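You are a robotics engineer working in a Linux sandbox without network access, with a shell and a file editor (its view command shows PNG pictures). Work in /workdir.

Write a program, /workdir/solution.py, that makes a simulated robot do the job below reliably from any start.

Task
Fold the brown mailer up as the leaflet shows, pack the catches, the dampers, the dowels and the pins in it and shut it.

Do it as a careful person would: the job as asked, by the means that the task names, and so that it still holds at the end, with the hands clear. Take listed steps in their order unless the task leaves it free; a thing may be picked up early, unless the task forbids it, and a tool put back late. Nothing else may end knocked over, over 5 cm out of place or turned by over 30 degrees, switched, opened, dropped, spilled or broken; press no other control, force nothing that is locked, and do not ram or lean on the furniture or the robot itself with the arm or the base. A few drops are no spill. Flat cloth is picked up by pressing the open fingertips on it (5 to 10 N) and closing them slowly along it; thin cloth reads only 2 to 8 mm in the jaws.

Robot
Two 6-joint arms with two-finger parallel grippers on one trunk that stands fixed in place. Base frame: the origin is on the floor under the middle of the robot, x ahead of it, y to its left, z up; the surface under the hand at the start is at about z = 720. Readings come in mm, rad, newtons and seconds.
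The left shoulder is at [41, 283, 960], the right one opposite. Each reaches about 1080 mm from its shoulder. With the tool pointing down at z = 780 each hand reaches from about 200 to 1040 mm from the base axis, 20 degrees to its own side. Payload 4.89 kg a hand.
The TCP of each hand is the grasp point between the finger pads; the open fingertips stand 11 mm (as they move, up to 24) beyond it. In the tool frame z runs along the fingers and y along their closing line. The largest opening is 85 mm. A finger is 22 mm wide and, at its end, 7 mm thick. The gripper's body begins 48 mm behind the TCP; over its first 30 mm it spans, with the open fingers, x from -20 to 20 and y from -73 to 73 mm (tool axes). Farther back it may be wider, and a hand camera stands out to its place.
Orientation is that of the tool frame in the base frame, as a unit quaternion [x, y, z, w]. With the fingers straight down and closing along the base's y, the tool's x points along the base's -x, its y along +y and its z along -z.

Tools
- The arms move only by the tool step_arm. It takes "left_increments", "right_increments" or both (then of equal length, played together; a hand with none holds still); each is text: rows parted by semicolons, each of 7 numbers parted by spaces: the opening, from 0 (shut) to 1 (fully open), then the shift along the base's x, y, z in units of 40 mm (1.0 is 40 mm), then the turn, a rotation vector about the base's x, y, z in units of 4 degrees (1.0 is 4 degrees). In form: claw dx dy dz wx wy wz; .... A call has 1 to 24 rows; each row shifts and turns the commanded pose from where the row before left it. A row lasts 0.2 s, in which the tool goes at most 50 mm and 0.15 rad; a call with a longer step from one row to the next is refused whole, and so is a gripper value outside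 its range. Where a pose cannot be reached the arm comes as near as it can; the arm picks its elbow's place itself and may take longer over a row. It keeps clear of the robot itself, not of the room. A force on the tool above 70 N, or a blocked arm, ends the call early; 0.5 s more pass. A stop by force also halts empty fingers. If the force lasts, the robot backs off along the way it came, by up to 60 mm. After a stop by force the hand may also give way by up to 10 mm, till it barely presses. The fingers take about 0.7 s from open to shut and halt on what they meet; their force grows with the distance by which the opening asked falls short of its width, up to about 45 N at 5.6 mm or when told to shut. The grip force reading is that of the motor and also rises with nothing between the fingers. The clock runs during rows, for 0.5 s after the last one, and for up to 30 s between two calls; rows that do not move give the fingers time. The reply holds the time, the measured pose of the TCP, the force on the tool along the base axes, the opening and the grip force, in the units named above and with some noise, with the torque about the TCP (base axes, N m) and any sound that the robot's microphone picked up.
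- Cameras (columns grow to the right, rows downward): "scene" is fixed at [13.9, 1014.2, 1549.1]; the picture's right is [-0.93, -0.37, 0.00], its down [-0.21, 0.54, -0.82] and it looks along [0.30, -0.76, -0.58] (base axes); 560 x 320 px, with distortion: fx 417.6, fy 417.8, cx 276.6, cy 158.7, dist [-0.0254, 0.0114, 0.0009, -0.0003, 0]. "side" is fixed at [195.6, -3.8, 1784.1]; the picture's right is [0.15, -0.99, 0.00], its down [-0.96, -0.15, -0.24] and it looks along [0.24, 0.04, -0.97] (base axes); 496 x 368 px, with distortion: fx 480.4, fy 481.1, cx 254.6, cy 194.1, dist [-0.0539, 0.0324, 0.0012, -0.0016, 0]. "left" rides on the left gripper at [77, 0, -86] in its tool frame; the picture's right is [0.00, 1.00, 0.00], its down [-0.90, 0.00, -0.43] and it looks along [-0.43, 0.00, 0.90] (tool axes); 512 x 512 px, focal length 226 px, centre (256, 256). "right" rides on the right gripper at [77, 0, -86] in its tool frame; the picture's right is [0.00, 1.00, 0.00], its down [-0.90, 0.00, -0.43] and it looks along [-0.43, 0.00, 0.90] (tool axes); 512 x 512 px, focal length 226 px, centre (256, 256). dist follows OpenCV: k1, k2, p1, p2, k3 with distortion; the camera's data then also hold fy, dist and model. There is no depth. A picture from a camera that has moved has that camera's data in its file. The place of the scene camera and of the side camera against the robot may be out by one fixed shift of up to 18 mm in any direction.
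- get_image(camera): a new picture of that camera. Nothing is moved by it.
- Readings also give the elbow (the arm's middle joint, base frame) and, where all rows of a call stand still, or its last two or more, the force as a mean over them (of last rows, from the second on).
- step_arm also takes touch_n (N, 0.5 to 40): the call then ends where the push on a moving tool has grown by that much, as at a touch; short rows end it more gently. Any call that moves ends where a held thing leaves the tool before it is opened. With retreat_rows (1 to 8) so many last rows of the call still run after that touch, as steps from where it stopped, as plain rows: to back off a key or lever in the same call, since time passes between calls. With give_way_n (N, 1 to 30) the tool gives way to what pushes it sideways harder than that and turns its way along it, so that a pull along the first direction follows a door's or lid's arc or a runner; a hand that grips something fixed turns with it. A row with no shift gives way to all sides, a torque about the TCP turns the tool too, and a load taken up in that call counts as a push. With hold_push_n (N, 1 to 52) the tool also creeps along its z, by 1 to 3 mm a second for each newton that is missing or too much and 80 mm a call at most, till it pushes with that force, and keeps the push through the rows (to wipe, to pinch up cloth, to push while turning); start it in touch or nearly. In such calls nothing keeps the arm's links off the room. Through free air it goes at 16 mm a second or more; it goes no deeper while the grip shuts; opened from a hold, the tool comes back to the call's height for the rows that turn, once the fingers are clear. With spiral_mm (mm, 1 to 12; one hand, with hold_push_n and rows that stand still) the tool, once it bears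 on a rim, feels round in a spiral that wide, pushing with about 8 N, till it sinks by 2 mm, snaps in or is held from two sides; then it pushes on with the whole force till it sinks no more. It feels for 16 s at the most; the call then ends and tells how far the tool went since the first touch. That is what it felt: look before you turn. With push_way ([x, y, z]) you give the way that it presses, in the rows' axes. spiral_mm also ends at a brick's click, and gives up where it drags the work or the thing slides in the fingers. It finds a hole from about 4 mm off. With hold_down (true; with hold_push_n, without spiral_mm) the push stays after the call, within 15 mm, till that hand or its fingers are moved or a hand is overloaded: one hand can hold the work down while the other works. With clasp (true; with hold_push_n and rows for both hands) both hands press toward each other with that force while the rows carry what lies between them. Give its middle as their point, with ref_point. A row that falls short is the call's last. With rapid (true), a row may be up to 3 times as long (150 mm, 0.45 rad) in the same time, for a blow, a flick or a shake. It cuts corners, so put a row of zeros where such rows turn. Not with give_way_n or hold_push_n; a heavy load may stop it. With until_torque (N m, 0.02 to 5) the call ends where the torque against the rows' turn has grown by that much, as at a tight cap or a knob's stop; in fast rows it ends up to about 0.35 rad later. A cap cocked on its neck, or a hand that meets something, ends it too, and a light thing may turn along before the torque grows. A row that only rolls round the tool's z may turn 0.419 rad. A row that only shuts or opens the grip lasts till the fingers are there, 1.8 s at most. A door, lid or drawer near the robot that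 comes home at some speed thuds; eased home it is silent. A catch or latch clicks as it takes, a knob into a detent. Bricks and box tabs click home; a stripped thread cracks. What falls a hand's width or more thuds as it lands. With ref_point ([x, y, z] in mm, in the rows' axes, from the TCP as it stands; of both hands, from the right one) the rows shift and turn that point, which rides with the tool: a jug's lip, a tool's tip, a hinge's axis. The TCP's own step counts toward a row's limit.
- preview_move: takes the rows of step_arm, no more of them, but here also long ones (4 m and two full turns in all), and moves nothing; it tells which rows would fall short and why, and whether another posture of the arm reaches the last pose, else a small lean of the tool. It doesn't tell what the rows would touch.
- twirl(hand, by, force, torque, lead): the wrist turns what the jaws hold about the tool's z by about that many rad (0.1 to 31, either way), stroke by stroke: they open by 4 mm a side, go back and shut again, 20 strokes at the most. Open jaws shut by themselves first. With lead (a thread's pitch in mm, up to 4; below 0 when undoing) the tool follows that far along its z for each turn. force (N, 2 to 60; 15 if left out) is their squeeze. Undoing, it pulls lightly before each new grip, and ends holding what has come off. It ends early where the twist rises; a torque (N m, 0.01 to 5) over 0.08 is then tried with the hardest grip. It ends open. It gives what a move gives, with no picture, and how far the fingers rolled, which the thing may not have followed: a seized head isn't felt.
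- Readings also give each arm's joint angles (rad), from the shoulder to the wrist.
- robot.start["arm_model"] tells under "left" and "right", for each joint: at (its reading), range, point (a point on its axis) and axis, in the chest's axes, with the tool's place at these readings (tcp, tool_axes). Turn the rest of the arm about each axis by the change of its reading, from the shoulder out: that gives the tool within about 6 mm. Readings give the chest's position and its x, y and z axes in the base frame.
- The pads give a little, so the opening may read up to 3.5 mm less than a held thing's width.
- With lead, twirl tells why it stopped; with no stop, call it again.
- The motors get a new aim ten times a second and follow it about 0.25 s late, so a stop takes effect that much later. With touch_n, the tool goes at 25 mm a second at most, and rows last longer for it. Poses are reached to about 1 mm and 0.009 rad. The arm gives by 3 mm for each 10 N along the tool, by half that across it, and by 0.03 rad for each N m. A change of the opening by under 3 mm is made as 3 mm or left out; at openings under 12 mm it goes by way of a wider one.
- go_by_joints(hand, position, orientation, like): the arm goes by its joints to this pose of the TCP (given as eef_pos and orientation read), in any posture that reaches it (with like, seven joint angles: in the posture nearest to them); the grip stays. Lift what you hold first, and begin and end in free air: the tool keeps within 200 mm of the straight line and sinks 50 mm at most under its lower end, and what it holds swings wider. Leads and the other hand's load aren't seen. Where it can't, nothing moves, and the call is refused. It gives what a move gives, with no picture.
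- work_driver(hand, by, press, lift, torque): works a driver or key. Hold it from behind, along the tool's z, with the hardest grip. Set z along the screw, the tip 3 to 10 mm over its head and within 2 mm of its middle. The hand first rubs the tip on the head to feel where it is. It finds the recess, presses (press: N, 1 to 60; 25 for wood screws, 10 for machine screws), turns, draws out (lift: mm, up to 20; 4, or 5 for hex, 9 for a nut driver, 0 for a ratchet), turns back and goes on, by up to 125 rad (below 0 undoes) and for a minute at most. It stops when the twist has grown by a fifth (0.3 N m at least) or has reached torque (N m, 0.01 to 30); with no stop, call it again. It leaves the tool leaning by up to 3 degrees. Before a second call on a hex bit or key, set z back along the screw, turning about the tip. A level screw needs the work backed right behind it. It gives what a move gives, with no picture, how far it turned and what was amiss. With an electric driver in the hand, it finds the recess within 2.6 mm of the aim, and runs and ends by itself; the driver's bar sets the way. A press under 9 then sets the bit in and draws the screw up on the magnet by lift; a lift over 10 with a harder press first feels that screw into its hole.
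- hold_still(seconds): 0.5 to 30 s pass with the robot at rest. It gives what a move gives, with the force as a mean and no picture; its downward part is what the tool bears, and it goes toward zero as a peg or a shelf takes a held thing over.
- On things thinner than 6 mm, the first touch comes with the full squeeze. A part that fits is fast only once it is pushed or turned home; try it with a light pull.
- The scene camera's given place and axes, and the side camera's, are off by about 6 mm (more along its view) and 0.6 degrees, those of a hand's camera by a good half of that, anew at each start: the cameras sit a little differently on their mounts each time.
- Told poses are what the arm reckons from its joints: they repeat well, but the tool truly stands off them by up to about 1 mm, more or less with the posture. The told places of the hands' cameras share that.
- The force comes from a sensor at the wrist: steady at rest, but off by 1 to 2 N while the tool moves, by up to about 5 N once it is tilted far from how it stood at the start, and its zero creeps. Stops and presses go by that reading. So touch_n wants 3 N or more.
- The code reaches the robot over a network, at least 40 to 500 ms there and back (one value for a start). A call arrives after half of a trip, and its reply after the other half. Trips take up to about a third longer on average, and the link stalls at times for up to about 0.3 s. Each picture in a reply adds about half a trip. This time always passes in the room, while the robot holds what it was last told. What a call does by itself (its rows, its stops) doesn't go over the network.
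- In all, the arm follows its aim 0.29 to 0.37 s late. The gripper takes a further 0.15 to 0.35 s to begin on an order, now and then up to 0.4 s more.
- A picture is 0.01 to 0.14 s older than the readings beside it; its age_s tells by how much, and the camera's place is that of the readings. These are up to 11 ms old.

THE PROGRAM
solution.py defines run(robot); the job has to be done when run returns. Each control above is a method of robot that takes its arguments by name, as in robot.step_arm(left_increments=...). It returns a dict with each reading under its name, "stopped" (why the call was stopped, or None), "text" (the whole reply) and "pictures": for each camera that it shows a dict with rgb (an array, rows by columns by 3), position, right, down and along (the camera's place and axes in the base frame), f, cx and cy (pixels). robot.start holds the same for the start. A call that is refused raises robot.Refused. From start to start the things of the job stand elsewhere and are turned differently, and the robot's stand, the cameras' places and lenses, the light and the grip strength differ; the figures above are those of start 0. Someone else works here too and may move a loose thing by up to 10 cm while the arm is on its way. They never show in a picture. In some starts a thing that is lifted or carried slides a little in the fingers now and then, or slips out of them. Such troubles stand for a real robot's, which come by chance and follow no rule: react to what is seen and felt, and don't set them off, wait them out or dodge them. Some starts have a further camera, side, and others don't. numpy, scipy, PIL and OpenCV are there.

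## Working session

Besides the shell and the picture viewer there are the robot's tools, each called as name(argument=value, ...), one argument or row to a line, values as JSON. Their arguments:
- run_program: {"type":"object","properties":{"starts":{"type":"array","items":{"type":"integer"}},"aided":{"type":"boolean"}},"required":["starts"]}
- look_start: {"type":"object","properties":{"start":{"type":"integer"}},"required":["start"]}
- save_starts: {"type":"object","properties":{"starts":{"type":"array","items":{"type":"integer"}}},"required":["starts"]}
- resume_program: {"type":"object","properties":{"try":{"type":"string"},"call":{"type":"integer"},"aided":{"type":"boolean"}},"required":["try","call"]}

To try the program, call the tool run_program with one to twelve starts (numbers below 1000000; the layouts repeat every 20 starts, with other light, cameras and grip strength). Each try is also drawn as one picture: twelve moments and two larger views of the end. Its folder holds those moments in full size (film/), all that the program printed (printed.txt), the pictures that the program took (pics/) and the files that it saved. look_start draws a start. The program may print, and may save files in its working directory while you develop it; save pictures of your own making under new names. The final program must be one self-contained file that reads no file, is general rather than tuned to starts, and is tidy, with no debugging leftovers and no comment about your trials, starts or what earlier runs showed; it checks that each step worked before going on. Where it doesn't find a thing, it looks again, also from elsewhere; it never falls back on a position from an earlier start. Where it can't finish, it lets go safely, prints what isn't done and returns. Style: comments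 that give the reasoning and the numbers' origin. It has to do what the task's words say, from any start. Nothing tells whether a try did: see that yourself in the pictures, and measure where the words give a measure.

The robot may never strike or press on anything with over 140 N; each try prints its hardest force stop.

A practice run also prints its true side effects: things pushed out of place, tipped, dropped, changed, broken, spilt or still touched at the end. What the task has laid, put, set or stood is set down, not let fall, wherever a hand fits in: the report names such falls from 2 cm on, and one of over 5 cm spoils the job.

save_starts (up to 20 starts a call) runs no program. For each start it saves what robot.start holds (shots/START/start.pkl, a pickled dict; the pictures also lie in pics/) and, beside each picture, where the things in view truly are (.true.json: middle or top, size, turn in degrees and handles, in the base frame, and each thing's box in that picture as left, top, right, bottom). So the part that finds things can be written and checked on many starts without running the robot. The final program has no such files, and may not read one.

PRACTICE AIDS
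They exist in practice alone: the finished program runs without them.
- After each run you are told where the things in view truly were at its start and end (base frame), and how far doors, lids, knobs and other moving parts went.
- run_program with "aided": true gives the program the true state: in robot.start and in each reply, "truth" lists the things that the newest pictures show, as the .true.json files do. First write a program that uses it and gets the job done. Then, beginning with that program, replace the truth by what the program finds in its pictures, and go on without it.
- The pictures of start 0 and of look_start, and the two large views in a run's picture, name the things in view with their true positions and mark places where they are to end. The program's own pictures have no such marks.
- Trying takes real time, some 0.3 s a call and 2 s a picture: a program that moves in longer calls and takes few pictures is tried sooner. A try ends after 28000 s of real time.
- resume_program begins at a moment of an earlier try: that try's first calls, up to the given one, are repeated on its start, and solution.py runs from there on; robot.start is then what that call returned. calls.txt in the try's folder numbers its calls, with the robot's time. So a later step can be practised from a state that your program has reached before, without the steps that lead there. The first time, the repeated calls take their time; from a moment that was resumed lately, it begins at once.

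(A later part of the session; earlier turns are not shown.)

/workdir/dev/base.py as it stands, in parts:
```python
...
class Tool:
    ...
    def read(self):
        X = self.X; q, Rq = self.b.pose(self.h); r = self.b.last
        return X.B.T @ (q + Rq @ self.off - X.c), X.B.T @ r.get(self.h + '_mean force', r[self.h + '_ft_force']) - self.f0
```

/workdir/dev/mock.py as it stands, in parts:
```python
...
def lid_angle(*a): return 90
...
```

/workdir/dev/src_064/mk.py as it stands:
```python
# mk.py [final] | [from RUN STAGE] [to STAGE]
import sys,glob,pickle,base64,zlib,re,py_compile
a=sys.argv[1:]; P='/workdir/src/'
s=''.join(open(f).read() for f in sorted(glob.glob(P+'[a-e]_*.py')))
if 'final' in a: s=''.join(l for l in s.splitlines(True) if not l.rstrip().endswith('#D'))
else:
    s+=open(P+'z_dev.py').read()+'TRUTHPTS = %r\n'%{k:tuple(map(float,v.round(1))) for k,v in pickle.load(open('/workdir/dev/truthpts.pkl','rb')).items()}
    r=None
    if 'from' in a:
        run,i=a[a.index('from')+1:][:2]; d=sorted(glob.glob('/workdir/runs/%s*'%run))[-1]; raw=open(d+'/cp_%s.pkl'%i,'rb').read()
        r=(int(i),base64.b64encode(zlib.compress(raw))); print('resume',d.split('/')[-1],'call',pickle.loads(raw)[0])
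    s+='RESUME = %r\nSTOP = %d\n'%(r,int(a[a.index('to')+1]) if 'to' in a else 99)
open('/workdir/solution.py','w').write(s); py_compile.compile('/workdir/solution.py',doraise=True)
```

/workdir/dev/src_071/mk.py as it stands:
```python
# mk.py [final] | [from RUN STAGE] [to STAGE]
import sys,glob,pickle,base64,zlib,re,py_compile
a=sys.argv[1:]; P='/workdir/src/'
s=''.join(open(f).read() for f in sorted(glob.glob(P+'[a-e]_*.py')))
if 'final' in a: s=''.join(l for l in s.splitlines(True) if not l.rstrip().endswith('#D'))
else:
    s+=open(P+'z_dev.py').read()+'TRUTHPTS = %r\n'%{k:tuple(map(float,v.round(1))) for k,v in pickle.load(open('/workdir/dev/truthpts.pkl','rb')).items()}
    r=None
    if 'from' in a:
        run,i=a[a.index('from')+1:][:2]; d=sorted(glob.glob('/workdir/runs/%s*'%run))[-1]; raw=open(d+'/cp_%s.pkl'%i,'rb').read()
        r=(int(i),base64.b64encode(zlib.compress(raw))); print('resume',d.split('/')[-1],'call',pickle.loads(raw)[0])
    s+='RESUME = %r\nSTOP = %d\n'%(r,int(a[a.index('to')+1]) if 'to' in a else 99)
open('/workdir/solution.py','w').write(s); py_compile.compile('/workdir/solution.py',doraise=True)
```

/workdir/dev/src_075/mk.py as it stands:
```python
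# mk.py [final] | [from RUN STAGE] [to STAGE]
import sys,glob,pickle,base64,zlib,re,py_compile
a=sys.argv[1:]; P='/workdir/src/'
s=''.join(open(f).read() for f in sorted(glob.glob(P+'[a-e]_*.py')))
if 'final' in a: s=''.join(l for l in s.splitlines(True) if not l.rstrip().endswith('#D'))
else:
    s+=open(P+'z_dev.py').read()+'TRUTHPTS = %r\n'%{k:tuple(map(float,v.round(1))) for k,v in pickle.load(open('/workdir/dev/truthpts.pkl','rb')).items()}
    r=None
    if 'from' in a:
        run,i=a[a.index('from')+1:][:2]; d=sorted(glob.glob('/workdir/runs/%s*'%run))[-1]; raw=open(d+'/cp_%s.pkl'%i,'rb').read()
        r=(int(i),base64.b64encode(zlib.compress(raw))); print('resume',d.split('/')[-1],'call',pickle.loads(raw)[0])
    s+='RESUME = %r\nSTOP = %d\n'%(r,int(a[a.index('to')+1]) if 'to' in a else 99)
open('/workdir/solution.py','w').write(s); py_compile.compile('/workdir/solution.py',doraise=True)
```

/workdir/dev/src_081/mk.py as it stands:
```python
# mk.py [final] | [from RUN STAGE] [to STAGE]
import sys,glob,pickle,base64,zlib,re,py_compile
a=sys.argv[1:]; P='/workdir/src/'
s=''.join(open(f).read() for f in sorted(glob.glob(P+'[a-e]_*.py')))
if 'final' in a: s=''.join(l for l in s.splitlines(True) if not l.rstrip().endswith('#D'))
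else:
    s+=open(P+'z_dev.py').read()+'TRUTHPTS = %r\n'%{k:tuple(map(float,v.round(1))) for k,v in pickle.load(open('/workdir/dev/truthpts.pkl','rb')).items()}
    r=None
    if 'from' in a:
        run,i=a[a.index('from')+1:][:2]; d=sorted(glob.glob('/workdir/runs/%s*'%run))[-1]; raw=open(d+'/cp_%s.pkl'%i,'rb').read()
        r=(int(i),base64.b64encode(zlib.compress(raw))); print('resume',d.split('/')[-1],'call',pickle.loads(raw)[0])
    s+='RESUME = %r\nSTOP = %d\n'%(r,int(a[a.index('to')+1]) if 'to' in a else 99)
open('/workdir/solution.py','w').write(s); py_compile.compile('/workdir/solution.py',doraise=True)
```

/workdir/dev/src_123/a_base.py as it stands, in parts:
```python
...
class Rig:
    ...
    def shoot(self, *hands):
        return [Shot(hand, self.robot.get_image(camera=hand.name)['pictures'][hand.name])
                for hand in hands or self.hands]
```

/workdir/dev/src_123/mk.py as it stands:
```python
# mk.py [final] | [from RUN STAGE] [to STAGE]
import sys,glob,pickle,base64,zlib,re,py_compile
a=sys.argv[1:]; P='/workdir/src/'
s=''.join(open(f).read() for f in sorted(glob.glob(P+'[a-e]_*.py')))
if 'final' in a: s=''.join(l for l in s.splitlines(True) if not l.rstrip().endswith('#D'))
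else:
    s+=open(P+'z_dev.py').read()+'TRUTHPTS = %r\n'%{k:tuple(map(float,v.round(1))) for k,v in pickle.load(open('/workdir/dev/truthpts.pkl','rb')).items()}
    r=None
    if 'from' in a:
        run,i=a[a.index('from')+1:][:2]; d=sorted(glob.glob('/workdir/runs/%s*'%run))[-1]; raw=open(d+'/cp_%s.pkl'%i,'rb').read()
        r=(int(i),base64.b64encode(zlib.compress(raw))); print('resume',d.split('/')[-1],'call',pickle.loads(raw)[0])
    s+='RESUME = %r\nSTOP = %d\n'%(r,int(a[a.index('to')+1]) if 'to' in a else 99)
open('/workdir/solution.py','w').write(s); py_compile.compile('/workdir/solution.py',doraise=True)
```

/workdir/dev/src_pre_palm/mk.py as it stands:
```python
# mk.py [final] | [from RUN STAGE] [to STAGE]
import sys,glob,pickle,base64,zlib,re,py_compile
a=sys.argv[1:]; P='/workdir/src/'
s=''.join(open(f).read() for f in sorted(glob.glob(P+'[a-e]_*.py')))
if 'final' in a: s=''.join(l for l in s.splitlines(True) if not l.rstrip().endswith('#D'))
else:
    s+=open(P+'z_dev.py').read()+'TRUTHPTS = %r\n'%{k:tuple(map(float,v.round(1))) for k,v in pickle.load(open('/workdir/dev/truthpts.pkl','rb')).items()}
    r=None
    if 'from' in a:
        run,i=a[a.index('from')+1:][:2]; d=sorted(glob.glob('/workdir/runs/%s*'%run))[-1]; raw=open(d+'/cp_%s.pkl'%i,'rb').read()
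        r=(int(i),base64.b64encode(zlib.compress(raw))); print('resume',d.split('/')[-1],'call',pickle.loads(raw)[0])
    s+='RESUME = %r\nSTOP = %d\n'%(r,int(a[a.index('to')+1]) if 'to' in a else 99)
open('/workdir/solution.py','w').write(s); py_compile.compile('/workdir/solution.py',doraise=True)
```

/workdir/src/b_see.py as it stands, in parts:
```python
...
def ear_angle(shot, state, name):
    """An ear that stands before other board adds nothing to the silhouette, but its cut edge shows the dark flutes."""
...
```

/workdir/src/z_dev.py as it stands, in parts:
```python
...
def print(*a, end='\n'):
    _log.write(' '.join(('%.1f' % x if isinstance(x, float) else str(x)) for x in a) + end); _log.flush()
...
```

resume_program(
  try="122_start3",
  call=131,
  aided=true,
)

```text
start 3: the program ran to its end; ended at 604 s after 99 calls; force stops 0; side effects: wr box front is still touched; picture: runs/138_start3/film.png
truly, at the start (base frame, mm): brown mailer middle [453.0, -140.0, 721.0], turned -45.0 degrees; catches middle [408.0, 297.0, 729.0], turned -27.0 degrees; brown mailer inside top [455.0, -137.0, 723.0], turned -45.0 degrees; dampers middle [530.0, 266.0, 729.0], turned 44.0 degrees; dowels middle [493.0, -481.0, 729.0], turned -1.0 degrees; pins middle [392.0, -318.0, 729.0], turned -58.0 degrees; brown mailer right front ear middle [480.0, -280.0, 721.0], turned to -0.0 degrees (shut 90.0, open 0.0); brown mailer right wall top middle [564.0, -250.0, 721.0], turned to 0.0 degrees (shut 90.0, open 0.0); brown mailer right inner wall middle [585.0, -272.0, 721.0], turned to 0.0 degrees (shut 90.0, open 0.0); brown mailer right outer wall middle [542.0, -229.0, 721.0], turned to -0.0 degrees (shut 90.0, open 0.0); brown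 mailer tuck flap middle [620.0, 29.0, 721.0], turned to -0.0 degrees (shut 90.0, open 0.0); brown mailer right back ear middle [593.0, -166.0, 721.0], turned to 0.0 degrees (shut 90.0, open 0.0); brown mailer front wall middle [395.0, -197.0, 721.0], turned to 0.0 degrees (shut 90.0, open 0.0); brown mailer lid middle [567.0, -25.0, 721.0], turned to -0.0 degrees (shut 90.0, open 0.0); brown mailer left lid wing middle [491.0, 51.0, 721.0], turned to 0.0 degrees (shut 90.0, open 0.0); brown mailer right lid wing middle [643.0, -100.0, 721.0], turned to 0.0 degrees (shut 90.0, open 0.0)
truly, at the end (base frame, mm): brown mailer middle [478.0, -3.0, 722.0], turned -91.0 degrees; catches middle [474.0, 425.0, 729.0], turned -89.0 degrees; brown mailer inside top [482.0, -4.0, 723.0], turned -91.0 degrees; dampers middle [595.0, 325.0, 729.0], turned 90.0 degrees; dowels middle [493.0, -481.0, 729.0], turned -1.0 degrees; pins middle [578.0, -394.0, 729.0], turned -90.0 degrees; brown mailer front wall middle [424.0, -2.0, 749.0], turned to 90.1 degrees (shut 90.0, open 0.0); brown mailer right inner wall middle [475.0, -95.0, 750.0], turned to 93.3 degrees (shut 90.0, open 0.0); brown mailer right wall top middle [475.0, -99.0, 777.0], turned to 86.0 degrees (shut 90.0, open 0.0); brown mailer right outer wall middle [475.0, -102.0, 749.0], turned to 89.5 degrees (shut 90.0, open 0.0); brown mailer right back ear middle [506.0, -99.0, 748.0], turned to 89.5 degrees (shut 90.0, open 0.0); brown mailer back wall middle [532.0, -5.0, 749.0], turned to 89.5 degrees (shut 90.0, open 0.0); brown mailer lid middle [532.0, -5.0, 829.0], turned to 0.4 degrees (shut 90.0, open 0.0); brown mailer left front ear middle [450.0, 92.0, 748.0], turned to 89.5 degrees (shut 90.0, open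 0.0); brown mailer right lid wing middle [530.0, -112.0, 830.0], turned to 0.1 degrees (shut 90.0, open 0.0); brown mailer left inner wall middle [480.0, 88.0, 749.0], turned to 86.4 degrees (shut 90.0, open 0.0)
truly, parts that move: brown mailer right front ear turns from 90 (shut) to 0 (open) degrees: -0 at the start, -0 to 90.2 on the way, 89.5 at the end; brown mailer right wall top turns from 90 (shut) to 0 (open) degrees: 0 at the start, 0 to 98.9 on the way, 86 at the end; brown mailer right inner wall turns from 90 (shut) to 0 (open) degrees: 0 at the start, 0 to 109.6 on the way, 93.3 at the end; brown mailer right outer wall turns from 90 (shut) to 0 (open) degrees: -0 at the start, -0 to 90.5 on the way, 89.5 at the end; brown mailer tuck flap turns from 90 (shut) to 0 (open) degrees: -0 at the start, -0.6 to 0.1 on the way, -0.4 at the end; brown mailer right back ear turns from 90 (shut) to 0 (open) degrees: 0 at the start, 0 to 90.7 on the way, 89.5 at the end; brown mailer front wall turns from 90 (shut) to 0 (open) degrees: 0 at the start, 0 to 90.2 on the way, 90.1 at the end; brown mailer lid turns from 90 (shut) to 0 (open) degrees: -0 at the start, -0.5 to 3.4 on the way, 0.4 at the end
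```

```bash
cd /workdir && cat $(ls -d runs/* | tail -1)/log.txt | grep -v "^  [lr] " | cut -c1-200
```

```text
== 7 locking the sides at call 132
sag 58.5
#142 look [477.3  -3.8 -91. ] ag 0.96 [0.8 0.3 0. ] Fr66 Ba88 Lfe88 Lbe85 Lo42 Rfe88 Rbe87 Ro41 | BW88 LBE87 LFE87 LIW4 LWT6 RIW4
#150 deeper  [-1.2 -0.4  0. ] FW86 RBE90 RFE90 RIW23 ROW90 RWT99
#155 clamp  [-0.9 -0.3  0.3] FW82 RIW110 RWT71
locking the sides: injected spring
SNAG
#160 snag  [-0.8 -0.2  0.2] 
#167 look [477.3  -4.6 -91.1] ag 0.96 [ 1.2  0.8 -0.3] Fr82 Ba83 Ro90 Rt44 Ri60 | LOW40
STRAIGHT? 60 42443.734 46187.812
NOTE #171 ['heard: click, click']
#174 top  [-1.4  0.3 -0.2] FW90 RIW95 RWT85
#179 top  [-1.4  0.3 -0.2] 
#181 look [477.2  -4.  -91.2] ag 0.95 [ 0.9 -0.7 -0.3]  
#186 look [477.8  -4.3 -91.4] ag 0.96 [ 1.2  0.3 -0.1]  
locking the sides: injected miss
SNAG
#193 snag  [-1.   0.1  0. ] 
#200 look [477.9  -5.1 -91.4] ag 0.88 [ 1.7  0.7 -0.1] Lo9 Lt19 Li47 
STRAIGHT? 45 40425.73 39711.46
#210 clamp  [-0.7 -0.3  0.1] LBE90 LFE90 LIW109 LOW90 LWT71
NOTE #212 ['heard: click, click']
#214 tilted  [-0.2  1.2 -1.2] LIW99 LWT82
#217 palm  [-0.2  0.7 -1.2] 
#223 top  [-1.7 -0.3  0.1] LIW86 LWT93
#228 top  [-2.   0.   0.4] 
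#230 look [477.2  -4.1 -91.8] ag 0.89 [ 0.7 -0.8 -0.2]  
== 8 packing the catches at call 230
```

```bash
cd /workdir && python3 src/mk.py final && awk 'length>120{print FILENAME": "FNR}' solution.py; grep -n "INJECT\|#D\|peek\|rep(" solution.py; python3 -m pyflakes solution.py 2>/dev/null | head; diff dev/final_123.py solution.py; cp solution.py dev/final_139.py; rm -rf dev/src_139; cp -r src dev/src_139
```

```text
533a534,538
> def brown_within(shots, state):
>     """How many more brown pixels than others the mailer's silhouette takes in."""
>     return sum((shot.silhouette(MAILER, state) * (2 * shot.card - 1) * shot.seen).sum() for shot in shots)
> 
> 
535,536c540,547
<     """The angle of one crease at which the mailer's silhouette takes in most brown and least else."""
<     gains = [(shot.card - .5) * shot.seen for shot in shots]
---
>     """The angle of one crease that suits the pictures best. Each degree from the expected one costs a pixel."""
>     return max(angles, key=lambda a: brown_within(shots, {**state, name: a}) - abs(a - state.get(name, 0)))
> 
> 
> def ear_angle(shot, state, name):
>     """An ear that stands before other board adds nothing to the silhouette, but its cut edge shows the dark flutes."""
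>     rough = cv2.GaussianBlur(np.abs(shot.light - cv2.GaussianBlur(shot.light, (0, 0), 2)), (0, 0), 1.5)
>     top = (MAILER.rim_panel == list(MAILER.panels).index(name)) & (np.abs(MAILER.rim[:, :2]) > (108, 85)).all(1)
539,541c550,552
<         # Where the pictures can't tell, the expected angle stays: each degree from it costs a pixel.
<         return sum((shot.silhouette(MAILER, {**state, name: angle}) * gain).sum()
<                    for shot, gain in zip(shots, gains)) - .5 * abs(angle - state.get(name, 0))
---
>         edge = MAILER.place({**state, name: angle}, MAILER.rim_panel[top], MAILER.rim[top])
>         # The floor's slots are rough too, so each degree from the expected angle costs 1.5 per cent.
>         return np.log(shot.sample(rough, shot.project(edge))[0] + 1e-4).mean() - .015 * abs(angle - state[name])
543c554
<     return max(angles, key=worth)
---
>     return max(range(20, 111, 2), key=worth)
772c783
<     def stands(self): return bool(self.state) and self.state.get('back', 0) > 50
---
>     def stands(self): return bool(self.state) and self.state.get('back', 0) > 40
1102a1114
> SQUARE = 75                   # the least angle of a folded ear; one that was wiped all the way keeps 81 to 89
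1117d1128
<         self.clicks_due = {}                                  # the count of clicks at which each side is home
1216c1227,1228
<         hand.wait(3, RUN_UP).settle().to(box, (GRIP, 54, 109.5), point=(0, 0, 44), speed=60).wait(5, 0).run()
---
>         hand.wait(3, RUN_UP).settle().to(box, (GRIP, 54, 109.5), point=(0, 0, 44), speed=60).wait()
>         hand.wait(5, 0).run()
1282c1294
<             if self.angle(name, s) < 55:
---
>             if self.angle(name, s) < SQUARE:
1286c1298,1299
<                 # The finger's middle goes round 34 mm from the ear's crease and 14 behind its face; the wall may lean.
---
>                 # The finger's middle goes round 34 mm from the ear's crease and 14 behind its face.
>                 # The ear of a leaning wall rises as it turns, and the finger with it, or it would slip underneath.
1289c1302,1303
<                     hand.to(box, (s * (95 + u), t * (54 + (20 * cos(wall) - v) / sin(wall)), 24), speed=40)
---
>                     z = 24 + max(v, 0) * cos(wall)
>                     hand.to(box, (s * (95 + u), t * (54 + ((z - 4) * cos(wall) - v) / sin(wall)), z), speed=40)
1292,1293c1306,1309
<         self.look({('front ear', s): 88, ('back ear', s): 88})
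<         need(min(self.angle('front ear', s), self.angle('back ear', s)) >= 55, 'an ear is not folded in')
---
>         ears = ('front ear', s), ('back ear', s)
>         shot = self.look(dict.fromkeys(ears, 88), [hand])[0]
>         self.state.update({ear: ear_angle(shot, self.state, ear) for ear in ears})
>         need(min(map(self.angle, ears)) >= SQUARE, 'an ear is not folded in')
1451c1467
<         home = self.clicks_due.setdefault(s, self.rig.clicks + 2)
---
>         home = 2 * len(self.locked) + 2                       # each tab clicks once, and nothing else does
1463c1479,1480
<         self.look({'back': 88})
---
>         # The back wall has come upright, and its ear may have borne the other side down.
>         self.look({'back': 88, ('outer', -s): self.angle('outer', -s)} if -s not in self.rolled else {'back': 88})
1684c1701,1708
<             self.look({'front': 88 if self.locked else 68, **loose})
---
>             shots = self.look({'front': 88 if self.locked else 68, **loose})
>             for s in self.rolled - self.locked:
>                 # A side that the fingers have missed is still straight, and is begun anew.
>                 straight = {**self.state, ('top', s): 0, ('inner', s): 0}
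>                 straight['outer', s] = scan_fold(shots, straight, ('outer', s), range(0, 61, 5))
>                 if brown_within(shots, straight) > brown_within(shots, self.state):
>                     self.state = straight
>                     self.rolled.remove(s)
```

```bash
cd /workdir && cp solution.py /tmp/keep.py; timeout 500 python3 dev/mock.py 1 2>&1 | tail -8; cmp solution.py /tmp/keep.py && echo unchanged
```

```text
failed 20 of 20
roll [(21.5, 'lay', 18, 0), (29.6, 'lay', 6, 0), (37.1, 'lay', 17, 0), (44.2, 'lay', 4, 0), (63.2, 'lay', 19, 0), (63.4, 'lay', 1, 0), (65.6, 'lay', 14, 0)]
joint [(8.9, 'lay', 0, 0), (11.6, 'lay', 9, 0), (12.0, 'earsL', 3, 0), (12.0, 'earsL', 6, 0), (12.0, 'earsL', 14, 0), (12.0, 'earsL', 15, 0), (12.0, 'earsL', 17, 0)]
rad [(306.6, 'lay', 9, 0), (307.2, 'lay', 0, 0), (320.3, 'earsL', 3, 0), (320.3, 'earsL', 6, 0), (320.3, 'earsL', 14, 0), (320.3, 'earsL', 15, 0), (320.3, 'earsL', 17, 0)]
tipx [(287.8, 'back', 0, 0), (291.8, 'lay', 3, 0), (292.1, 'lay', 19, 0), (297.8, 'back', 9, 0), (313.2, 'lay', 14, 0), (343.8, 'back', 15, 0), (354.0, 'lay', 6, 0)]
hands [(174.5, 'back', 4, 0), (174.5, 'back', 5, 0), (174.5, 'back', 6, 0), (174.5, 'back', 7, 0), (174.5, 'back', 8, 0), (174.5, 'back', 9, 0), (174.5, 'back', 11, 0)]
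arms [(247.5, 'lay', 3, 0), (268.2, 'lay', 8, 0), (270.4, 'lay', 7, 0), (270.8, 'lay', 11, 0), (271.3, 'lay', 2, 0), (271.3, 'lay', 14, 0), (272.2, 'lay', 19, 0)]
leaf [(46.4, 'lay', 9, 0), (52.3, 'lay', 0, 0), (53.2, 'lay', 6, 0), (54.3, 'lay', 8, 0), (58.4, 'lay', 2, 0), (63.3, 'lay', 19, 0), (63.9, 'lay', 15, 0)]
unchanged
```

```bash
cd /workdir && timeout 500 python3 dev/mock.py 1 2>&1 | head -4 | cut -c1-200; grep -n "look\|lid_angle" dev/mock.py
```

```text
0 0 None FAIL 5 earsL: IndexError('list index out of range') 
1 0 None FAIL 5 earsL: IndexError('list index out of range') 
2 0 None FAIL 5 earsL: IndexError('list index out of range') 
3 0 None FAIL 5 earsL: IndexError('list index out of range') 
70:def lid_angle(*a): return 90
74:        s.overlook(450,220,0); s.overlook(560,190,-90,20,300); s.overlook(640,220,90); s.choose_bench()
75:    def review(s): s.overlook(max(s.table.front+190,450),250,90)
```

```bash
cd /workdir && grep -n "shoot" dev/mock.py | cut -c1-200; python3 - <<'EOF'
s=open('/workdir/dev/mock.py').read()
s=s.replace("def lid_angle(*a): return 90\n","def lid_angle(*a): return 90\ndef ear_angle(*a): return 86\n")
import re
print([l for l in s.splitlines() if 'shoot' in l])
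s=re.sub(r"(shoot.*?)\[\]",r"\1[None]",s,count=1)
open('/workdir/dev/mock.py','w').write(s)
EOF
timeout 550 python3 dev/mock.py 1 2>&1 | tail -9 | cut -c1-220
```

```text
71:Rig.shoot=lambda s,*h:[]
['Rig.shoot=lambda s,*h:[]']
The above exception was the direct cause of the following exception:

Traceback (most recent call last):
  File "/workdir/dev/mock.py", line 117, in <module>
    for n,s,did,ok,snags,lo,rows in mp.Pool().imap(trial,jobs):
                                    ~~~~~~~~~~~~~~^^^^^^^^^^^^
AttributeError: 'NoneType' object has no attribute 'card'
```

```bash
cd /workdir && sed -i 's/Rig.shoot=lambda s,\*h:\[None\]/Rig.shoot=lambda s,*h:[__import__("types").SimpleNamespace(card=None)]/' dev/mock.py && timeout 570 python3 dev/mock.py 1 2>&1 | tail -12 | cut -c1-220
```

```text
failed 0 of 20
roll [(21.5, 'lay', 18, 0), (29.6, 'lay', 6, 0), (37.1, 'lay', 17, 0), (44.2, 'lay', 4, 0), (51.2, 'packdowels', 3, 0), (60.2, 'lid', 0, 0), (60.2, 'lid', 9, 0)]
joint [(8.9, 'lay', 0, 0), (11.6, 'lay', 9, 0), (12.0, 'earsL', 3, 0), (12.0, 'earsL', 6, 0), (12.0, 'earsL', 14, 0), (12.0, 'earsL', 17, 0), (12.0, 'earsL', 19, 0)]
rad [(306.6, 'lay', 9, 0), (307.2, 'lay', 0, 0), (318.9, 'lockR', 3, 0), (318.9, 'lockR', 6, 0), (318.9, 'lockR', 14, 0), (318.9, 'lockR', 15, 0), (318.9, 'lockR', 17, 0)]
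tipx [(287.8, 'back', 0, 0), (291.8, 'lay', 3, 0), (292.1, 'lay', 19, 0), (297.8, 'back', 9, 0), (313.2, 'lay', 14, 0), (343.8, 'back', 15, 0), (354.0, 'lay', 6, 0)]
hands [(160.2, 'lockR', 0, 0), (160.2, 'lockR', 1, 0), (160.2, 'lockR', 4, 0), (160.2, 'lockR', 5, 0), (160.2, 'lockR', 8, 0), (160.2, 'lockR', 12, 0), (160.2, 'lockR', 13, 0)]
arms [(247.5, 'lay', 3, 0), (268.2, 'lay', 8, 0), (270.4, 'lay', 7, 0), (270.8, 'lay', 11, 0), (271.3, 'lay', 2, 0), (271.3, 'lay', 14, 0), (272.2, 'lay', 19, 0)]
leaf [(15.8, 'packpins', 0, 0), (22.6, 'packdampers', 1, 0), (25.1, 'packcatches', 10, 0), (31.3, 'packcatches', 6, 0), (37.5, 'packdampers', 2, 0), (41.2, 'packcatches', 9, 0), (45.4, 'packpins', 5, 0)]
```

```bash
cd /workdir && cmp solution.py dev/final_139.py && echo is_final
```

```text
is_final
```

run_program(
  starts=[190,191,192,193,194,195,196,197,198,199],
)

```text
start 190: the program ran to its end; ended at 790 s after 297 calls; force stops 0; side effects: none; picture: runs/139_start190/film.png
truly, at the start (base frame, mm): brown mailer middle [555.0, 110.0, 721.0], turned -120.0 degrees; catches middle [816.0, 227.0, 729.0], turned 131.0 degrees; brown mailer inside top [558.0, 108.0, 723.0], turned -120.0 degrees; dampers middle [476.0, 379.0, 729.0], turned 97.0 degrees; dowels middle [687.0, -183.0, 729.0], turned 16.0 degrees; pins middle [575.0, -169.0, 729.0], turned 33.0 degrees; brown mailer left front ear middle [545.0, 253.0, 721.0], turned to -0.0 degrees (shut 90.0, open 0.0); brown mailer left wall top middle [633.0, 246.0, 721.0], turned to 0.0 degrees (shut 90.0, open 0.0); brown mailer left outer wall middle [618.0, 219.0, 721.0], turned to -0.0 degrees (shut 90.0, open 0.0); brown mailer left inner wall middle [649.0, 272.0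, 721.0], turned to 0.0 degrees (shut 90.0, open 0.0); brown mailer right back ear middle [564.0, -33.0, 721.0], turned to 0.0 degrees (shut 90.0, open 0.0); brown mailer right inner wall middle [461.0, -52.0, 721.0], turned to 0.0 degrees (shut 90.0, open 0.0); brown mailer right lid wing middle [641.0, -64.0, 721.0], turned to 0.0 degrees (shut 90.0, open 0.0); brown mailer right wall top middle [476.0, -26.0, 721.0], turned to 0.0 degrees (shut 90.0, open 0.0); brown mailer front wall middle [484.0, 151.0, 721.0], turned to 0.0 degrees (shut 90.0, open 0.0); brown mailer right outer wall middle [491.0, 1.0, 721.0], turned to -0.0 degrees (shut 90.0, open 0.0)
truly, at the end (base frame, mm): brown mailer middle [505.0, -4.0, 721.0], turned -91.0 degrees; catches middle [487.0, 31.0, 732.0], turned 90.0 degrees; brown mailer inside top [509.0, -4.0, 723.0], turned -91.0 degrees; dampers middle [527.0, 29.0, 732.0], turned 90.0 degrees; dowels middle [486.0, -45.0, 732.0], turned 89.0 degrees; pins middle [529.0, -46.0, 732.0], turned 90.0 degrees; brown mailer right wall top middle [504.0, -99.0, 777.0], turned to 87.1 degrees (shut 90.0, open 0.0); brown mailer left wall top middle [506.0, 91.0, 776.0], turned to 92.5 degrees (shut 90.0, open 0.0); brown mailer right back ear middle [533.0, -99.0, 747.0], turned to 89.5 degrees (shut 90.0, open 0.0); brown mailer left back ear middle [536.0, 91.0, 747.0], turned to 89.5 degrees (shut 90.0, open 0.0); brown mailer right outer wall middle [504.0, -102.0, 749.0], turned to 89.5 degrees (shut 90.0, open 0.0); brown mailer left outer wall middle [506.0, 95.0, 749.0], turned to 89.5 degrees (shut 90.0, open 0.0); brown mailer right lid wing middle [504.0, -90.0, 754.0], turned to 93.1 degrees (shut 90.0, open 0.0); brown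 mailer right inner wall middle [504.0, -95.0, 750.0], turned to 92.2 degrees (shut 90.0, open 0.0); brown mailer left lid wing middle [506.0, 82.0, 754.0], turned to 94.4 degrees (shut 90.0, open 0.0); brown mailer left inner wall middle [506.0, 88.0, 749.0], turned to 86.7 degrees (shut 90.0, open 0.0)
truly, parts that move: brown mailer left front ear turns from 90 (shut) to 0 (open) degrees: -0 at the start, -0.2 to 167.8 on the way, 89.5 at the end; brown mailer left wall top turns from 90 (shut) to 0 (open) degrees: 0 at the start, 0 to 98.7 on the way, 92.5 at the end; brown mailer left outer wall turns from 90 (shut) to 0 (open) degrees: -0 at the start, -0.3 to 90.5 on the way, 89.5 at the end; brown mailer left inner wall turns from 90 (shut) to 0 (open) degrees: 0 at the start, 0 to 109.4 on the way, 86.7 at the end; brown mailer right back ear turns from 90 (shut) to 0 (open) degrees: 0 at the start, -0.1 to 161 on the way, 89.5 at the end; brown mailer right inner wall turns from 90 (shut) to 0 (open) degrees: 0 at the start, 0 to 109.3 on the way, 92.2 at the end; brown mailer right lid wing turns from 90 (shut) to 0 (open) degrees: 0 at the start, 0 to 172 on the way, 93.1 at the end; brown mailer right wall top turns from 90 (shut) to 0 (open) degrees: 0 at the start, 0 to 98.8 on the way, 87.1 at the end
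packing the catches: lost the catches
The mailer is folded, packed and shut.

start 191: the program ran to its end; ended at 837 s after 282 calls; force stops 0; side effects: none; picture: runs/139_start191/film.png
truly, at the start (base frame, mm): brown mailer middle [598.0, 119.0, 721.0], turned -126.0 degrees; catches middle [508.0, 366.0, 729.0], turned -99.0 degrees; brown mailer inside top [601.0, 117.0, 723.0], turned -126.0 degrees; dampers middle [618.0, 402.0, 729.0], turned -135.0 degrees; dowels middle [493.0, -136.0, 729.0], turned 93.0 degrees; pins middle [561.0, -262.0, 729.0], turned 94.0 degrees; brown mailer right lid wing middle [666.0, -63.0, 721.0], turned to 0.0 degrees (shut 90.0, open 0.0); brown mailer right back ear middle [593.0, -24.0, 721.0], turned to 0.0 degrees (shut 90.0, open 0.0); brown mailer left front ear middle [603.0, 262.0, 721.0], turned to -0.0 degrees (shut 90.0, open 0.0); brown mailer right wall top middle [506.0, -7.0, 721.0], turned to 0.0 degrees (shut 90.0, open 0.0); brown mailer right inner wall middle [488.0, -32.0, 721.0], turned to 0.0 degrees (shut 90.0, open 0.0); brown mailer right outer wall middle [524.0, 17.0, 721.0], turned to -0.0 degrees (shut 90.0, open 0.0); brown mailer front wall middle [532.0, 167.0, 721.0], turned to 0.0 degrees (shut 90.0, open 0.0); brown mailer lid middle [728.0, 24.0, 721.0], turned to -0.0 degrees (shut 90.0, open 0.0); brown mailer back wall middle [664.0, 71.0, 721.0], turned to -0.0 degrees (shut 90.0, open 0.0); brown mailer tuck flap middle [790.0, -21.0, 721.0], turned to -0.0 degrees (shut 90.0, open 0.0)
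truly, at the end (base frame, mm): brown mailer middle [557.0, -2.0, 721.0], turned -88.0 degrees; catches middle [537.0, 31.0, 732.0], turned -88.0 degrees; brown mailer inside top [561.0, -2.0, 723.0], turned -88.0 degrees; dowels middle [537.0, -45.0, 732.0], turned 91.0 degrees; pins middle [582.0, -45.0, 732.0], turned 93.0 degrees; brown mailer left wall top middle [554.0, 93.0, 777.0], turned to 87.8 degrees (shut 90.0, open 0.0); brown mailer right wall top middle [559.0, -98.0, 777.0], turned to 85.6 degrees (shut 90.0, open 0.0); brown mailer left back ear middle [584.0, 94.0, 747.0], turned to 89.5 degrees (shut 90.0, open 0.0); brown mailer right back ear middle [589.0, -97.0, 747.0], turned to 89.5 degrees (shut 90.0, open 0.0); brown mailer left outer wall middle [554.0, 96.0, 749.0], turned to 89.5 degrees (shut 90.0, open 0.0); brown mailer left lid wing middle [554.0, 84.0, 755.0], turned to 91.4 degrees (shut 90.0, open 0.0); brown mailer right outer wall middle [560.0, -101.0, 749.0], turned to 89.5 degrees (shut 90.0, open 0.0); brown mailer left inner wall middle [554.0, 89.0, 750.0], turned to 91.4 degrees (shut 90.0, open 0.0); brown mailer right lid wing middle [559.0, -89.0, 755.0], turned to 91.4 degrees (shut 90.0, open 0.0); brown mailer right inner wall middle [559.0, -94.0, 750.0], turned to 93.6 degrees (shut 90.0, open 0.0); brown mailer left front ear middle [523.0, 92.0, 748.0], turned to 89.5 degrees (shut 90.0, open 0.0)
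truly, parts that move: brown mailer right lid wing turns from 90 (shut) to 0 (open) degrees: 0 at the start, 0 to 172 on the way, 91.4 at the end; brown mailer right back ear turns from 90 (shut) to 0 (open) degrees: 0 at the start, -0.1 to 162.7 on the way, 89.5 at the end; brown mailer left front ear turns from 90 (shut) to 0 (open) degrees: -0 at the start, -0.3 to 165.4 on the way, 89.5 at the end; brown mailer right wall top turns from 90 (shut) to 0 (open) degrees: 0 at the start, 0 to 99.4 on the way, 85.6 at the end; brown mailer right inner wall turns from 90 (shut) to 0 (open) degrees: 0 at the start, 0 to 110 on the way, 93.6 at the end; brown mailer right outer wall turns from 90 (shut) to 0 (open) degrees: -0 at the start, -0.4 to 90.5 on the way, 89.5 at the end; brown mailer front wall turns from 90 (shut) to 0 (open) degrees: 0 at the start, -0.4 to 93.8 on the way, 89.1 at the end; brown mailer lid turns from 90 (shut) to 0 (open) degrees: -0 at the start, -1.5 to 90.1 on the way, 90.1 at the end
The mailer is folded, packed and shut.

start 192: the program ran to its end; ended at 846 s after 334 calls; force stops 0; side effects: none; picture: runs/139_start192/film.png
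truly, at the start (base frame, mm): brown mailer middle [611.0, -15.0, 721.0], turned -150.0 degrees; catches middle [594.0, 239.0, 729.0], turned -106.0 degrees; brown mailer inside top [613.0, -18.0, 723.0], turned -150.0 degrees; dampers middle [602.0, 359.0, 729.0], turned 73.0 degrees; dowels middle [710.0, -419.0, 729.0], turned -111.0 degrees; pins middle [501.0, -247.0, 729.0], turned 111.0 degrees; brown mailer left front ear middle [675.0, 113.0, 721.0], turned to -0.0 degrees (shut 90.0, open 0.0); brown mailer tuck flap middle [729.0, -221.0, 721.0], turned to -0.0 degrees (shut 90.0, open 0.0); brown mailer front wall middle [571.0, 56.0, 721.0], turned to 0.0 degrees (shut 90.0, open 0.0); brown mailer right lid wing middle [599.0, -209.0, 721.0], turned to 0.0 degrees (shut 90.0, open 0.0); brown mailer lid middle [691.0, -155.0, 721.0], turned to -0.0 degrees (shut 90.0, open 0.0); brown mailer left outer wall middle [721.0, 48.0, 721.0], turned to -0.0 degrees (shut 90.0, open 0.0); brown mailer left wall top middle [748.0, 63.0, 721.0], turned to 0.0 degrees (shut 90.0, open 0.0); brown mailer left inner wall middle [774.0, 78.0, 721.0], turned to 0.0 degrees (shut 90.0, open 0.0); brown mailer right front ear middle [469.0, -4.0, 721.0], turned to -0.0 degrees (shut 90.0, open 0.0); brown mailer right back ear middle [548.0, -143.0, 721.0], turned to 0.0 degrees (shut 90.0, open 0.0)
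truly, at the end (base frame, mm): brown mailer middle [550.0, -3.0, 721.0], turned -88.0 degrees; catches middle [530.0, 30.0, 732.0], turned -87.0 degrees; brown mailer inside top [554.0, -3.0, 723.0], turned -88.0 degrees; dampers middle [572.0, 31.0, 732.0], turned 92.0 degrees; dowels middle [534.0, -46.0, 732.0], turned -89.0 degrees; pins middle [575.0, -45.0, 732.0], turned 91.0 degrees; brown mailer right wall top middle [554.0, -99.0, 777.0], turned to 84.9 degrees (shut 90.0, open 0.0); brown mailer left wall top middle [546.0, 92.0, 777.0], turned to 87.7 degrees (shut 90.0, open 0.0); brown mailer right back ear middle [583.0, -97.0, 747.0], turned to 89.5 degrees (shut 90.0, open 0.0); brown mailer left back ear middle [576.0, 93.0, 747.0], turned to 89.5 degrees (shut 90.0, open 0.0); brown mailer right outer wall middle [554.0, -102.0, 749.0], turned to 89.5 degrees (shut 90.0, open 0.0); brown mailer left outer wall middle [546.0, 95.0, 749.0], turned to 89.5 degrees (shut 90.0, open 0.0); brown mailer right lid wing middle [553.0, -90.0, 755.0], turned to 91.8 degrees (shut 90.0, open 0.0); brown mailer left lid wing middle [546.0, 82.0, 755.0], turned to 93.6 degrees (shut 90.0, open 0.0); brown mailer right inner wall middle [553.0, -95.0, 750.0], turned to 94.3 degrees (shut 90.0, open 0.0); brown mailer left inner wall middle [546.0, 88.0, 750.0], turned to 91.5 degrees (shut 90.0, open 0.0)
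truly, parts that move: brown mailer left front ear turns from 90 (shut) to 0 (open) degrees: -0 at the start, -0.3 to 166.2 on the way, 89.5 at the end; brown mailer tuck flap turns from 90 (shut) to 0 (open) degrees: -0 at the start, -1.7 to 117.4 on the way, 89.5 at the end; brown mailer front wall turns from 90 (shut) to 0 (open) degrees: 0 at the start, -0.3 to 93.5 on the way, 89.1 at the end; brown mailer right lid wing turns from 90 (shut) to 0 (open) degrees: 0 at the start, 0 to 172 on the way, 91.8 at the end; brown mailer lid turns from 90 (shut) to 0 (open) degrees: -0 at the start, -1.3 to 90.1 on the way, 90.1 at the end; brown mailer left outer wall turns from 90 (shut) to 0 (open) degrees: -0 at the start, -0.2 to 90.5 on the way, 89.5 at the end; brown mailer left wall top turns from 90 (shut) to 0 (open) degrees: 0 at the start, 0 to 93.8 on the way, 87.7 at the end; brown mailer left inner wall turns from 90 (shut) to 0 (open) degrees: 0 at the start, 0 to 109.4 on the way, 91.5 at the end
packing the dampers: lost the dampers
packing the pins: lost the pins
packing the pins: lost the pins
The mailer is folded, packed and shut.

start 193: the program ran to its end; ended at 894 s after 291 calls; force stops 0; side effects: none; picture: runs/139_start193/film.png
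truly, at the start (base frame, mm): brown mailer middle [580.0, 91.0, 721.0], turned -87.0 degrees; catches middle [541.0, 448.0, 729.0], turned 121.0 degrees; brown mailer inside top [584.0, 91.0, 723.0], turned -87.0 degrees; dampers middle [685.0, 297.0, 729.0], turned 63.0 degrees; dowels middle [486.0, -141.0, 729.0], turned 131.0 degrees; pins middle [677.0, -207.0, 729.0], turned 136.0 degrees; brown mailer left inner wall middle [571.0, 278.0, 721.0], turned to 0.0 degrees (shut 90.0, open 0.0); brown mailer left wall top middle [573.0, 248.0, 721.0], turned to 0.0 degrees (shut 90.0, open 0.0); brown mailer left outer wall middle [574.0, 217.0, 721.0], turned to -0.0 degrees (shut 90.0, open 0.0); brown mailer left back ear middle [655.0, 213.0, 721.0], turned to 0.0 degrees (shut 90.0, open 0.0); brown mailer left front ear middle [495.0, 206.0, 721.0], turned to -0.0 degrees (shut 90.0, open 0.0); brown mailer left lid wing middle [737.0, 206.0, 721.0], turned to 0.0 degrees (shut 90.0, open 0.0); brown mailer back wall middle [662.0, 95.0, 721.0], turned to -0.0 degrees (shut 90.0, open 0.0); brown mailer front wall middle [499.0, 87.0, 721.0], turned to 0.0 degrees (shut 90.0, open 0.0); brown mailer right inner wall middle [589.0, -96.0, 721.0], turned to 0.0 degrees (shut 90.0, open 0.0); brown mailer right wall top middle [588.0, -66.0, 721.0], turned to 0.0 degrees (shut 90.0, open 0.0)
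truly, at the end (base frame, mm): brown mailer middle [506.0, -1.0, 721.0], turned -89.0 degrees; catches middle [488.0, 34.0, 732.0], turned 91.0 degrees; brown mailer inside top [510.0, -1.0, 723.0], turned -89.0 degrees; dampers middle [530.0, 33.0, 732.0], turned 91.0 degrees; dowels middle [487.0, -41.0, 732.0], turned 91.0 degrees; pins middle [529.0, -43.0, 732.0], turned 91.0 degrees; brown mailer right wall top middle [506.0, -96.0, 777.0], turned to 87.5 degrees (shut 90.0, open 0.0); brown mailer left wall top middle [505.0, 94.0, 776.0], turned to 93.7 degrees (shut 90.0, open 0.0); brown mailer right back ear middle [536.0, -96.0, 747.0], turned to 89.5 degrees (shut 90.0, open 0.0); brown mailer left back ear middle [535.0, 94.0, 747.0], turned to 89.5 degrees (shut 90.0, open 0.0); brown mailer right outer wall middle [506.0, -99.0, 749.0], turned to 89.5 degrees (shut 90.0, open 0.0); brown mailer left outer wall middle [505.0, 98.0, 749.0], turned to 89.5 degrees (shut 90.0, open 0.0); brown mailer right lid wing middle [506.0, -87.0, 755.0], turned to 93.4 degrees (shut 90.0, open 0.0); brown mailer right inner wall middle [506.0, -92.0, 750.0], turned to 91.7 degrees (shut 90.0, open 0.0); brown mailer left lid wing middle [505.0, 84.0, 755.0], turned to 96.9 degrees (shut 90.0, open 0.0); brown mailer left inner wall middle [505.0, 90.0, 749.0], turned to 85.5 degrees (shut 90.0, open 0.0)
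truly, parts that move: brown mailer left inner wall turns from 90 (shut) to 0 (open) degrees: 0 at the start, 0 to 99.1 on the way, 85.5 at the end; brown mailer left wall top turns from 90 (shut) to 0 (open) degrees: 0 at the start, 0 to 98.9 on the way, 93.7 at the end; brown mailer left outer wall turns from 90 (shut) to 0 (open) degrees: -0 at the start, -0.3 to 90.5 on the way, 89.5 at the end; brown mailer left back ear turns from 90 (shut) to 0 (open) degrees: 0 at the start, 0 to 161.2 on the way, 89.5 at the end; brown mailer left front ear turns from 90 (shut) to 0 (open) degrees: -0 at the start, -0.1 to 168.2 on the way, 89.5 at the end; brown mailer left lid wing turns from 90 (shut) to 0 (open) degrees: 0 at the start, 0 to 169.7 on the way, 96.9 at the end; brown mailer back wall turns from 90 (shut) to 0 (open) degrees: -0 at the start, -0 to 134.9 on the way, 91.3 at the end; brown mailer front wall turns from 90 (shut) to 0 (open) degrees: 0 at the start, -0.5 to 92.7 on the way, 89.1 at the end
The mailer is folded, packed and shut.

start 194: the program ran to its end; ended at 783 s after 287 calls; force stops 0; side effects: none; picture: runs/139_start194/film.png
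truly, at the start (base frame, mm): brown mailer middle [490.0, 51.0, 721.0], turned 32.0 degrees; catches middle [653.0, 255.0, 729.0], turned -97.0 degrees; brown mailer inside top [488.0, 55.0, 723.0], turned 32.0 degrees; dampers middle [553.0, 400.0, 729.0], turned 102.0 degrees; dowels middle [391.0, -332.0, 729.0], turned -75.0 degrees; pins middle [543.0, -248.0, 729.0], turned -6.0 degrees; brown mailer left front ear middle [432.0, -79.0, 721.0], turned to -0.0 degrees (shut 90.0, open 0.0); brown mailer right inner wall middle [649.0, 150.0, 721.0], turned to 0.0 degrees (shut 90.0, open 0.0); brown mailer right lid wing middle [496.0, 245.0, 721.0], turned to 0.0 degrees (shut 90.0, open 0.0); brown mailer right back ear middle [549.0, 182.0, 721.0], turned to 0.0 degrees (shut 90.0, open 0.0); brown mailer right wall top middle [624.0, 134.0, 721.0], turned to 0.0 degrees (shut 90.0, open 0.0); brown mailer front wall middle [533.0, -18.0, 721.0], turned to 0.0 degrees (shut 90.0, open 0.0); brown mailer right outer wall middle [597.0, 117.0, 721.0], turned to -0.0 degrees (shut 90.0, open 0.0); brown mailer left outer wall middle [383.0, -15.0, 721.0], turned to -0.0 degrees (shut 90.0, open 0.0); brown mailer left wall top middle [357.0, -31.0, 721.0], turned to 0.0 degrees (shut 90.0, open 0.0); brown mailer left inner wall middle [331.0, -47.0, 721.0], turned to 0.0 degrees (shut 90.0, open 0.0)
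truly, at the end (base frame, mm): brown mailer middle [490.0, 2.0, 721.0], turned -90.0 degrees; catches middle [473.0, 37.0, 732.0], turned -89.0 degrees; brown mailer inside top [494.0, 2.0, 723.0], turned -90.0 degrees; dampers middle [513.0, 36.0, 732.0], turned 91.0 degrees; dowels middle [474.0, -39.0, 732.0], turned -89.0 degrees; pins middle [516.0, -39.0, 732.0], turned -89.0 degrees; brown mailer right wall top middle [491.0, -93.0, 777.0], turned to 86.9 degrees (shut 90.0, open 0.0); brown mailer left wall top middle [490.0, 97.0, 777.0], turned to 89.7 degrees (shut 90.0, open 0.0); brown mailer right back ear middle [521.0, -93.0, 747.0], turned to 89.5 degrees (shut 90.0, open 0.0); brown mailer left back ear middle [520.0, 97.0, 747.0], turned to 89.5 degrees (shut 90.0, open 0.0); brown mailer right outer wall middle [491.0, -97.0, 749.0], turned to 89.5 degrees (shut 90.0, open 0.0); brown mailer left outer wall middle [490.0, 100.0, 749.0], turned to 89.5 degrees (shut 90.0, open 0.0); brown mailer right lid wing middle [491.0, -84.0, 755.0], turned to 94.1 degrees (shut 90.0, open 0.0); brown mailer right inner wall middle [491.0, -90.0, 750.0], turned to 92.4 degrees (shut 90.0, open 0.0); brown mailer left lid wing middle [490.0, 88.0, 755.0], turned to 93.0 degrees (shut 90.0, open 0.0); brown mailer left inner wall middle [490.0, 93.0, 750.0], turned to 89.5 degrees (shut 90.0, open 0.0)
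truly, parts that move: brown mailer left front ear turns from 90 (shut) to 0 (open) degrees: -0 at the start, -0.2 to 163.6 on the way, 89.5 at the end; brown mailer right inner wall turns from 90 (shut) to 0 (open) degrees: 0 at the start, 0 to 109.4 on the way, 92.4 at the end; brown mailer right lid wing turns from 90 (shut) to 0 (open) degrees: 0 at the start, 0 to 172 on the way, 94.1 at the end; brown mailer right back ear turns from 90 (shut) to 0 (open) degrees: 0 at the start, -0.1 to 162.9 on the way, 89.5 at the end; brown mailer right wall top turns from 90 (shut) to 0 (open) degrees: 0 at the start, 0 to 99.3 on the way, 86.9 at the end; brown mailer front wall turns from 90 (shut) to 0 (open) degrees: 0 at the start, -0.5 to 109 on the way, 89.1 at the end; brown mailer right outer wall turns from 90 (shut) to 0 (open) degrees: -0 at the start, -0.5 to 90.5 on the way, 89.5 at the end; brown mailer left outer wall turns from 90 (shut) to 0 (open) degrees: -0 at the start, -0.5 to 90.5 on the way, 89.5 at the end
The mailer is folded, packed and shut.

start 195: the program ran to its end; ended at 818 s after 290 calls; force stops 0; side effects: none; picture: runs/139_start195/film.png
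truly, at the start (base frame, mm): brown mailer middle [435.0, 15.0, 721.0], turned -97.0 degrees; catches middle [494.0, 334.0, 729.0], turned -6.0 degrees; brown mailer inside top [439.0, 14.0, 723.0], turned -97.0 degrees; dampers middle [599.0, 290.0, 729.0], turned 107.0 degrees; dowels middle [502.0, -266.0, 729.0], turned 2.0 degrees; pins middle [390.0, -317.0, 729.0], turned -91.0 degrees; brown mailer right lid wing middle [583.0, -111.0, 721.0], turned to 0.0 degrees (shut 90.0, open 0.0); brown mailer right back ear middle [500.0, -113.0, 721.0], turned to 0.0 degrees (shut 90.0, open 0.0); brown mailer right inner wall middle [412.0, -171.0, 721.0], turned to 0.0 degrees (shut 90.0, open 0.0); brown mailer right wall top middle [416.0, -141.0, 721.0], turned to 0.0 degrees (shut 90.0, open 0.0); brown mailer right outer wall middle [420.0, -111.0, 721.0], turned to -0.0 degrees (shut 90.0, open 0.0); brown mailer left lid wing middle [609.0, 101.0, 721.0], turned to 0.0 degrees (shut 90.0, open 0.0); brown mailer left inner wall middle [457.0, 200.0, 721.0], turned to 0.0 degrees (shut 90.0, open 0.0); brown mailer lid middle [595.0, -5.0, 721.0], turned to -0.0 degrees (shut 90.0, open 0.0); brown mailer left back ear middle [529.0, 123.0, 721.0], turned to 0.0 degrees (shut 90.0, open 0.0); brown mailer tuck flap middle [671.0, -14.0, 721.0], turned to -0.0 degrees (shut 90.0, open 0.0)
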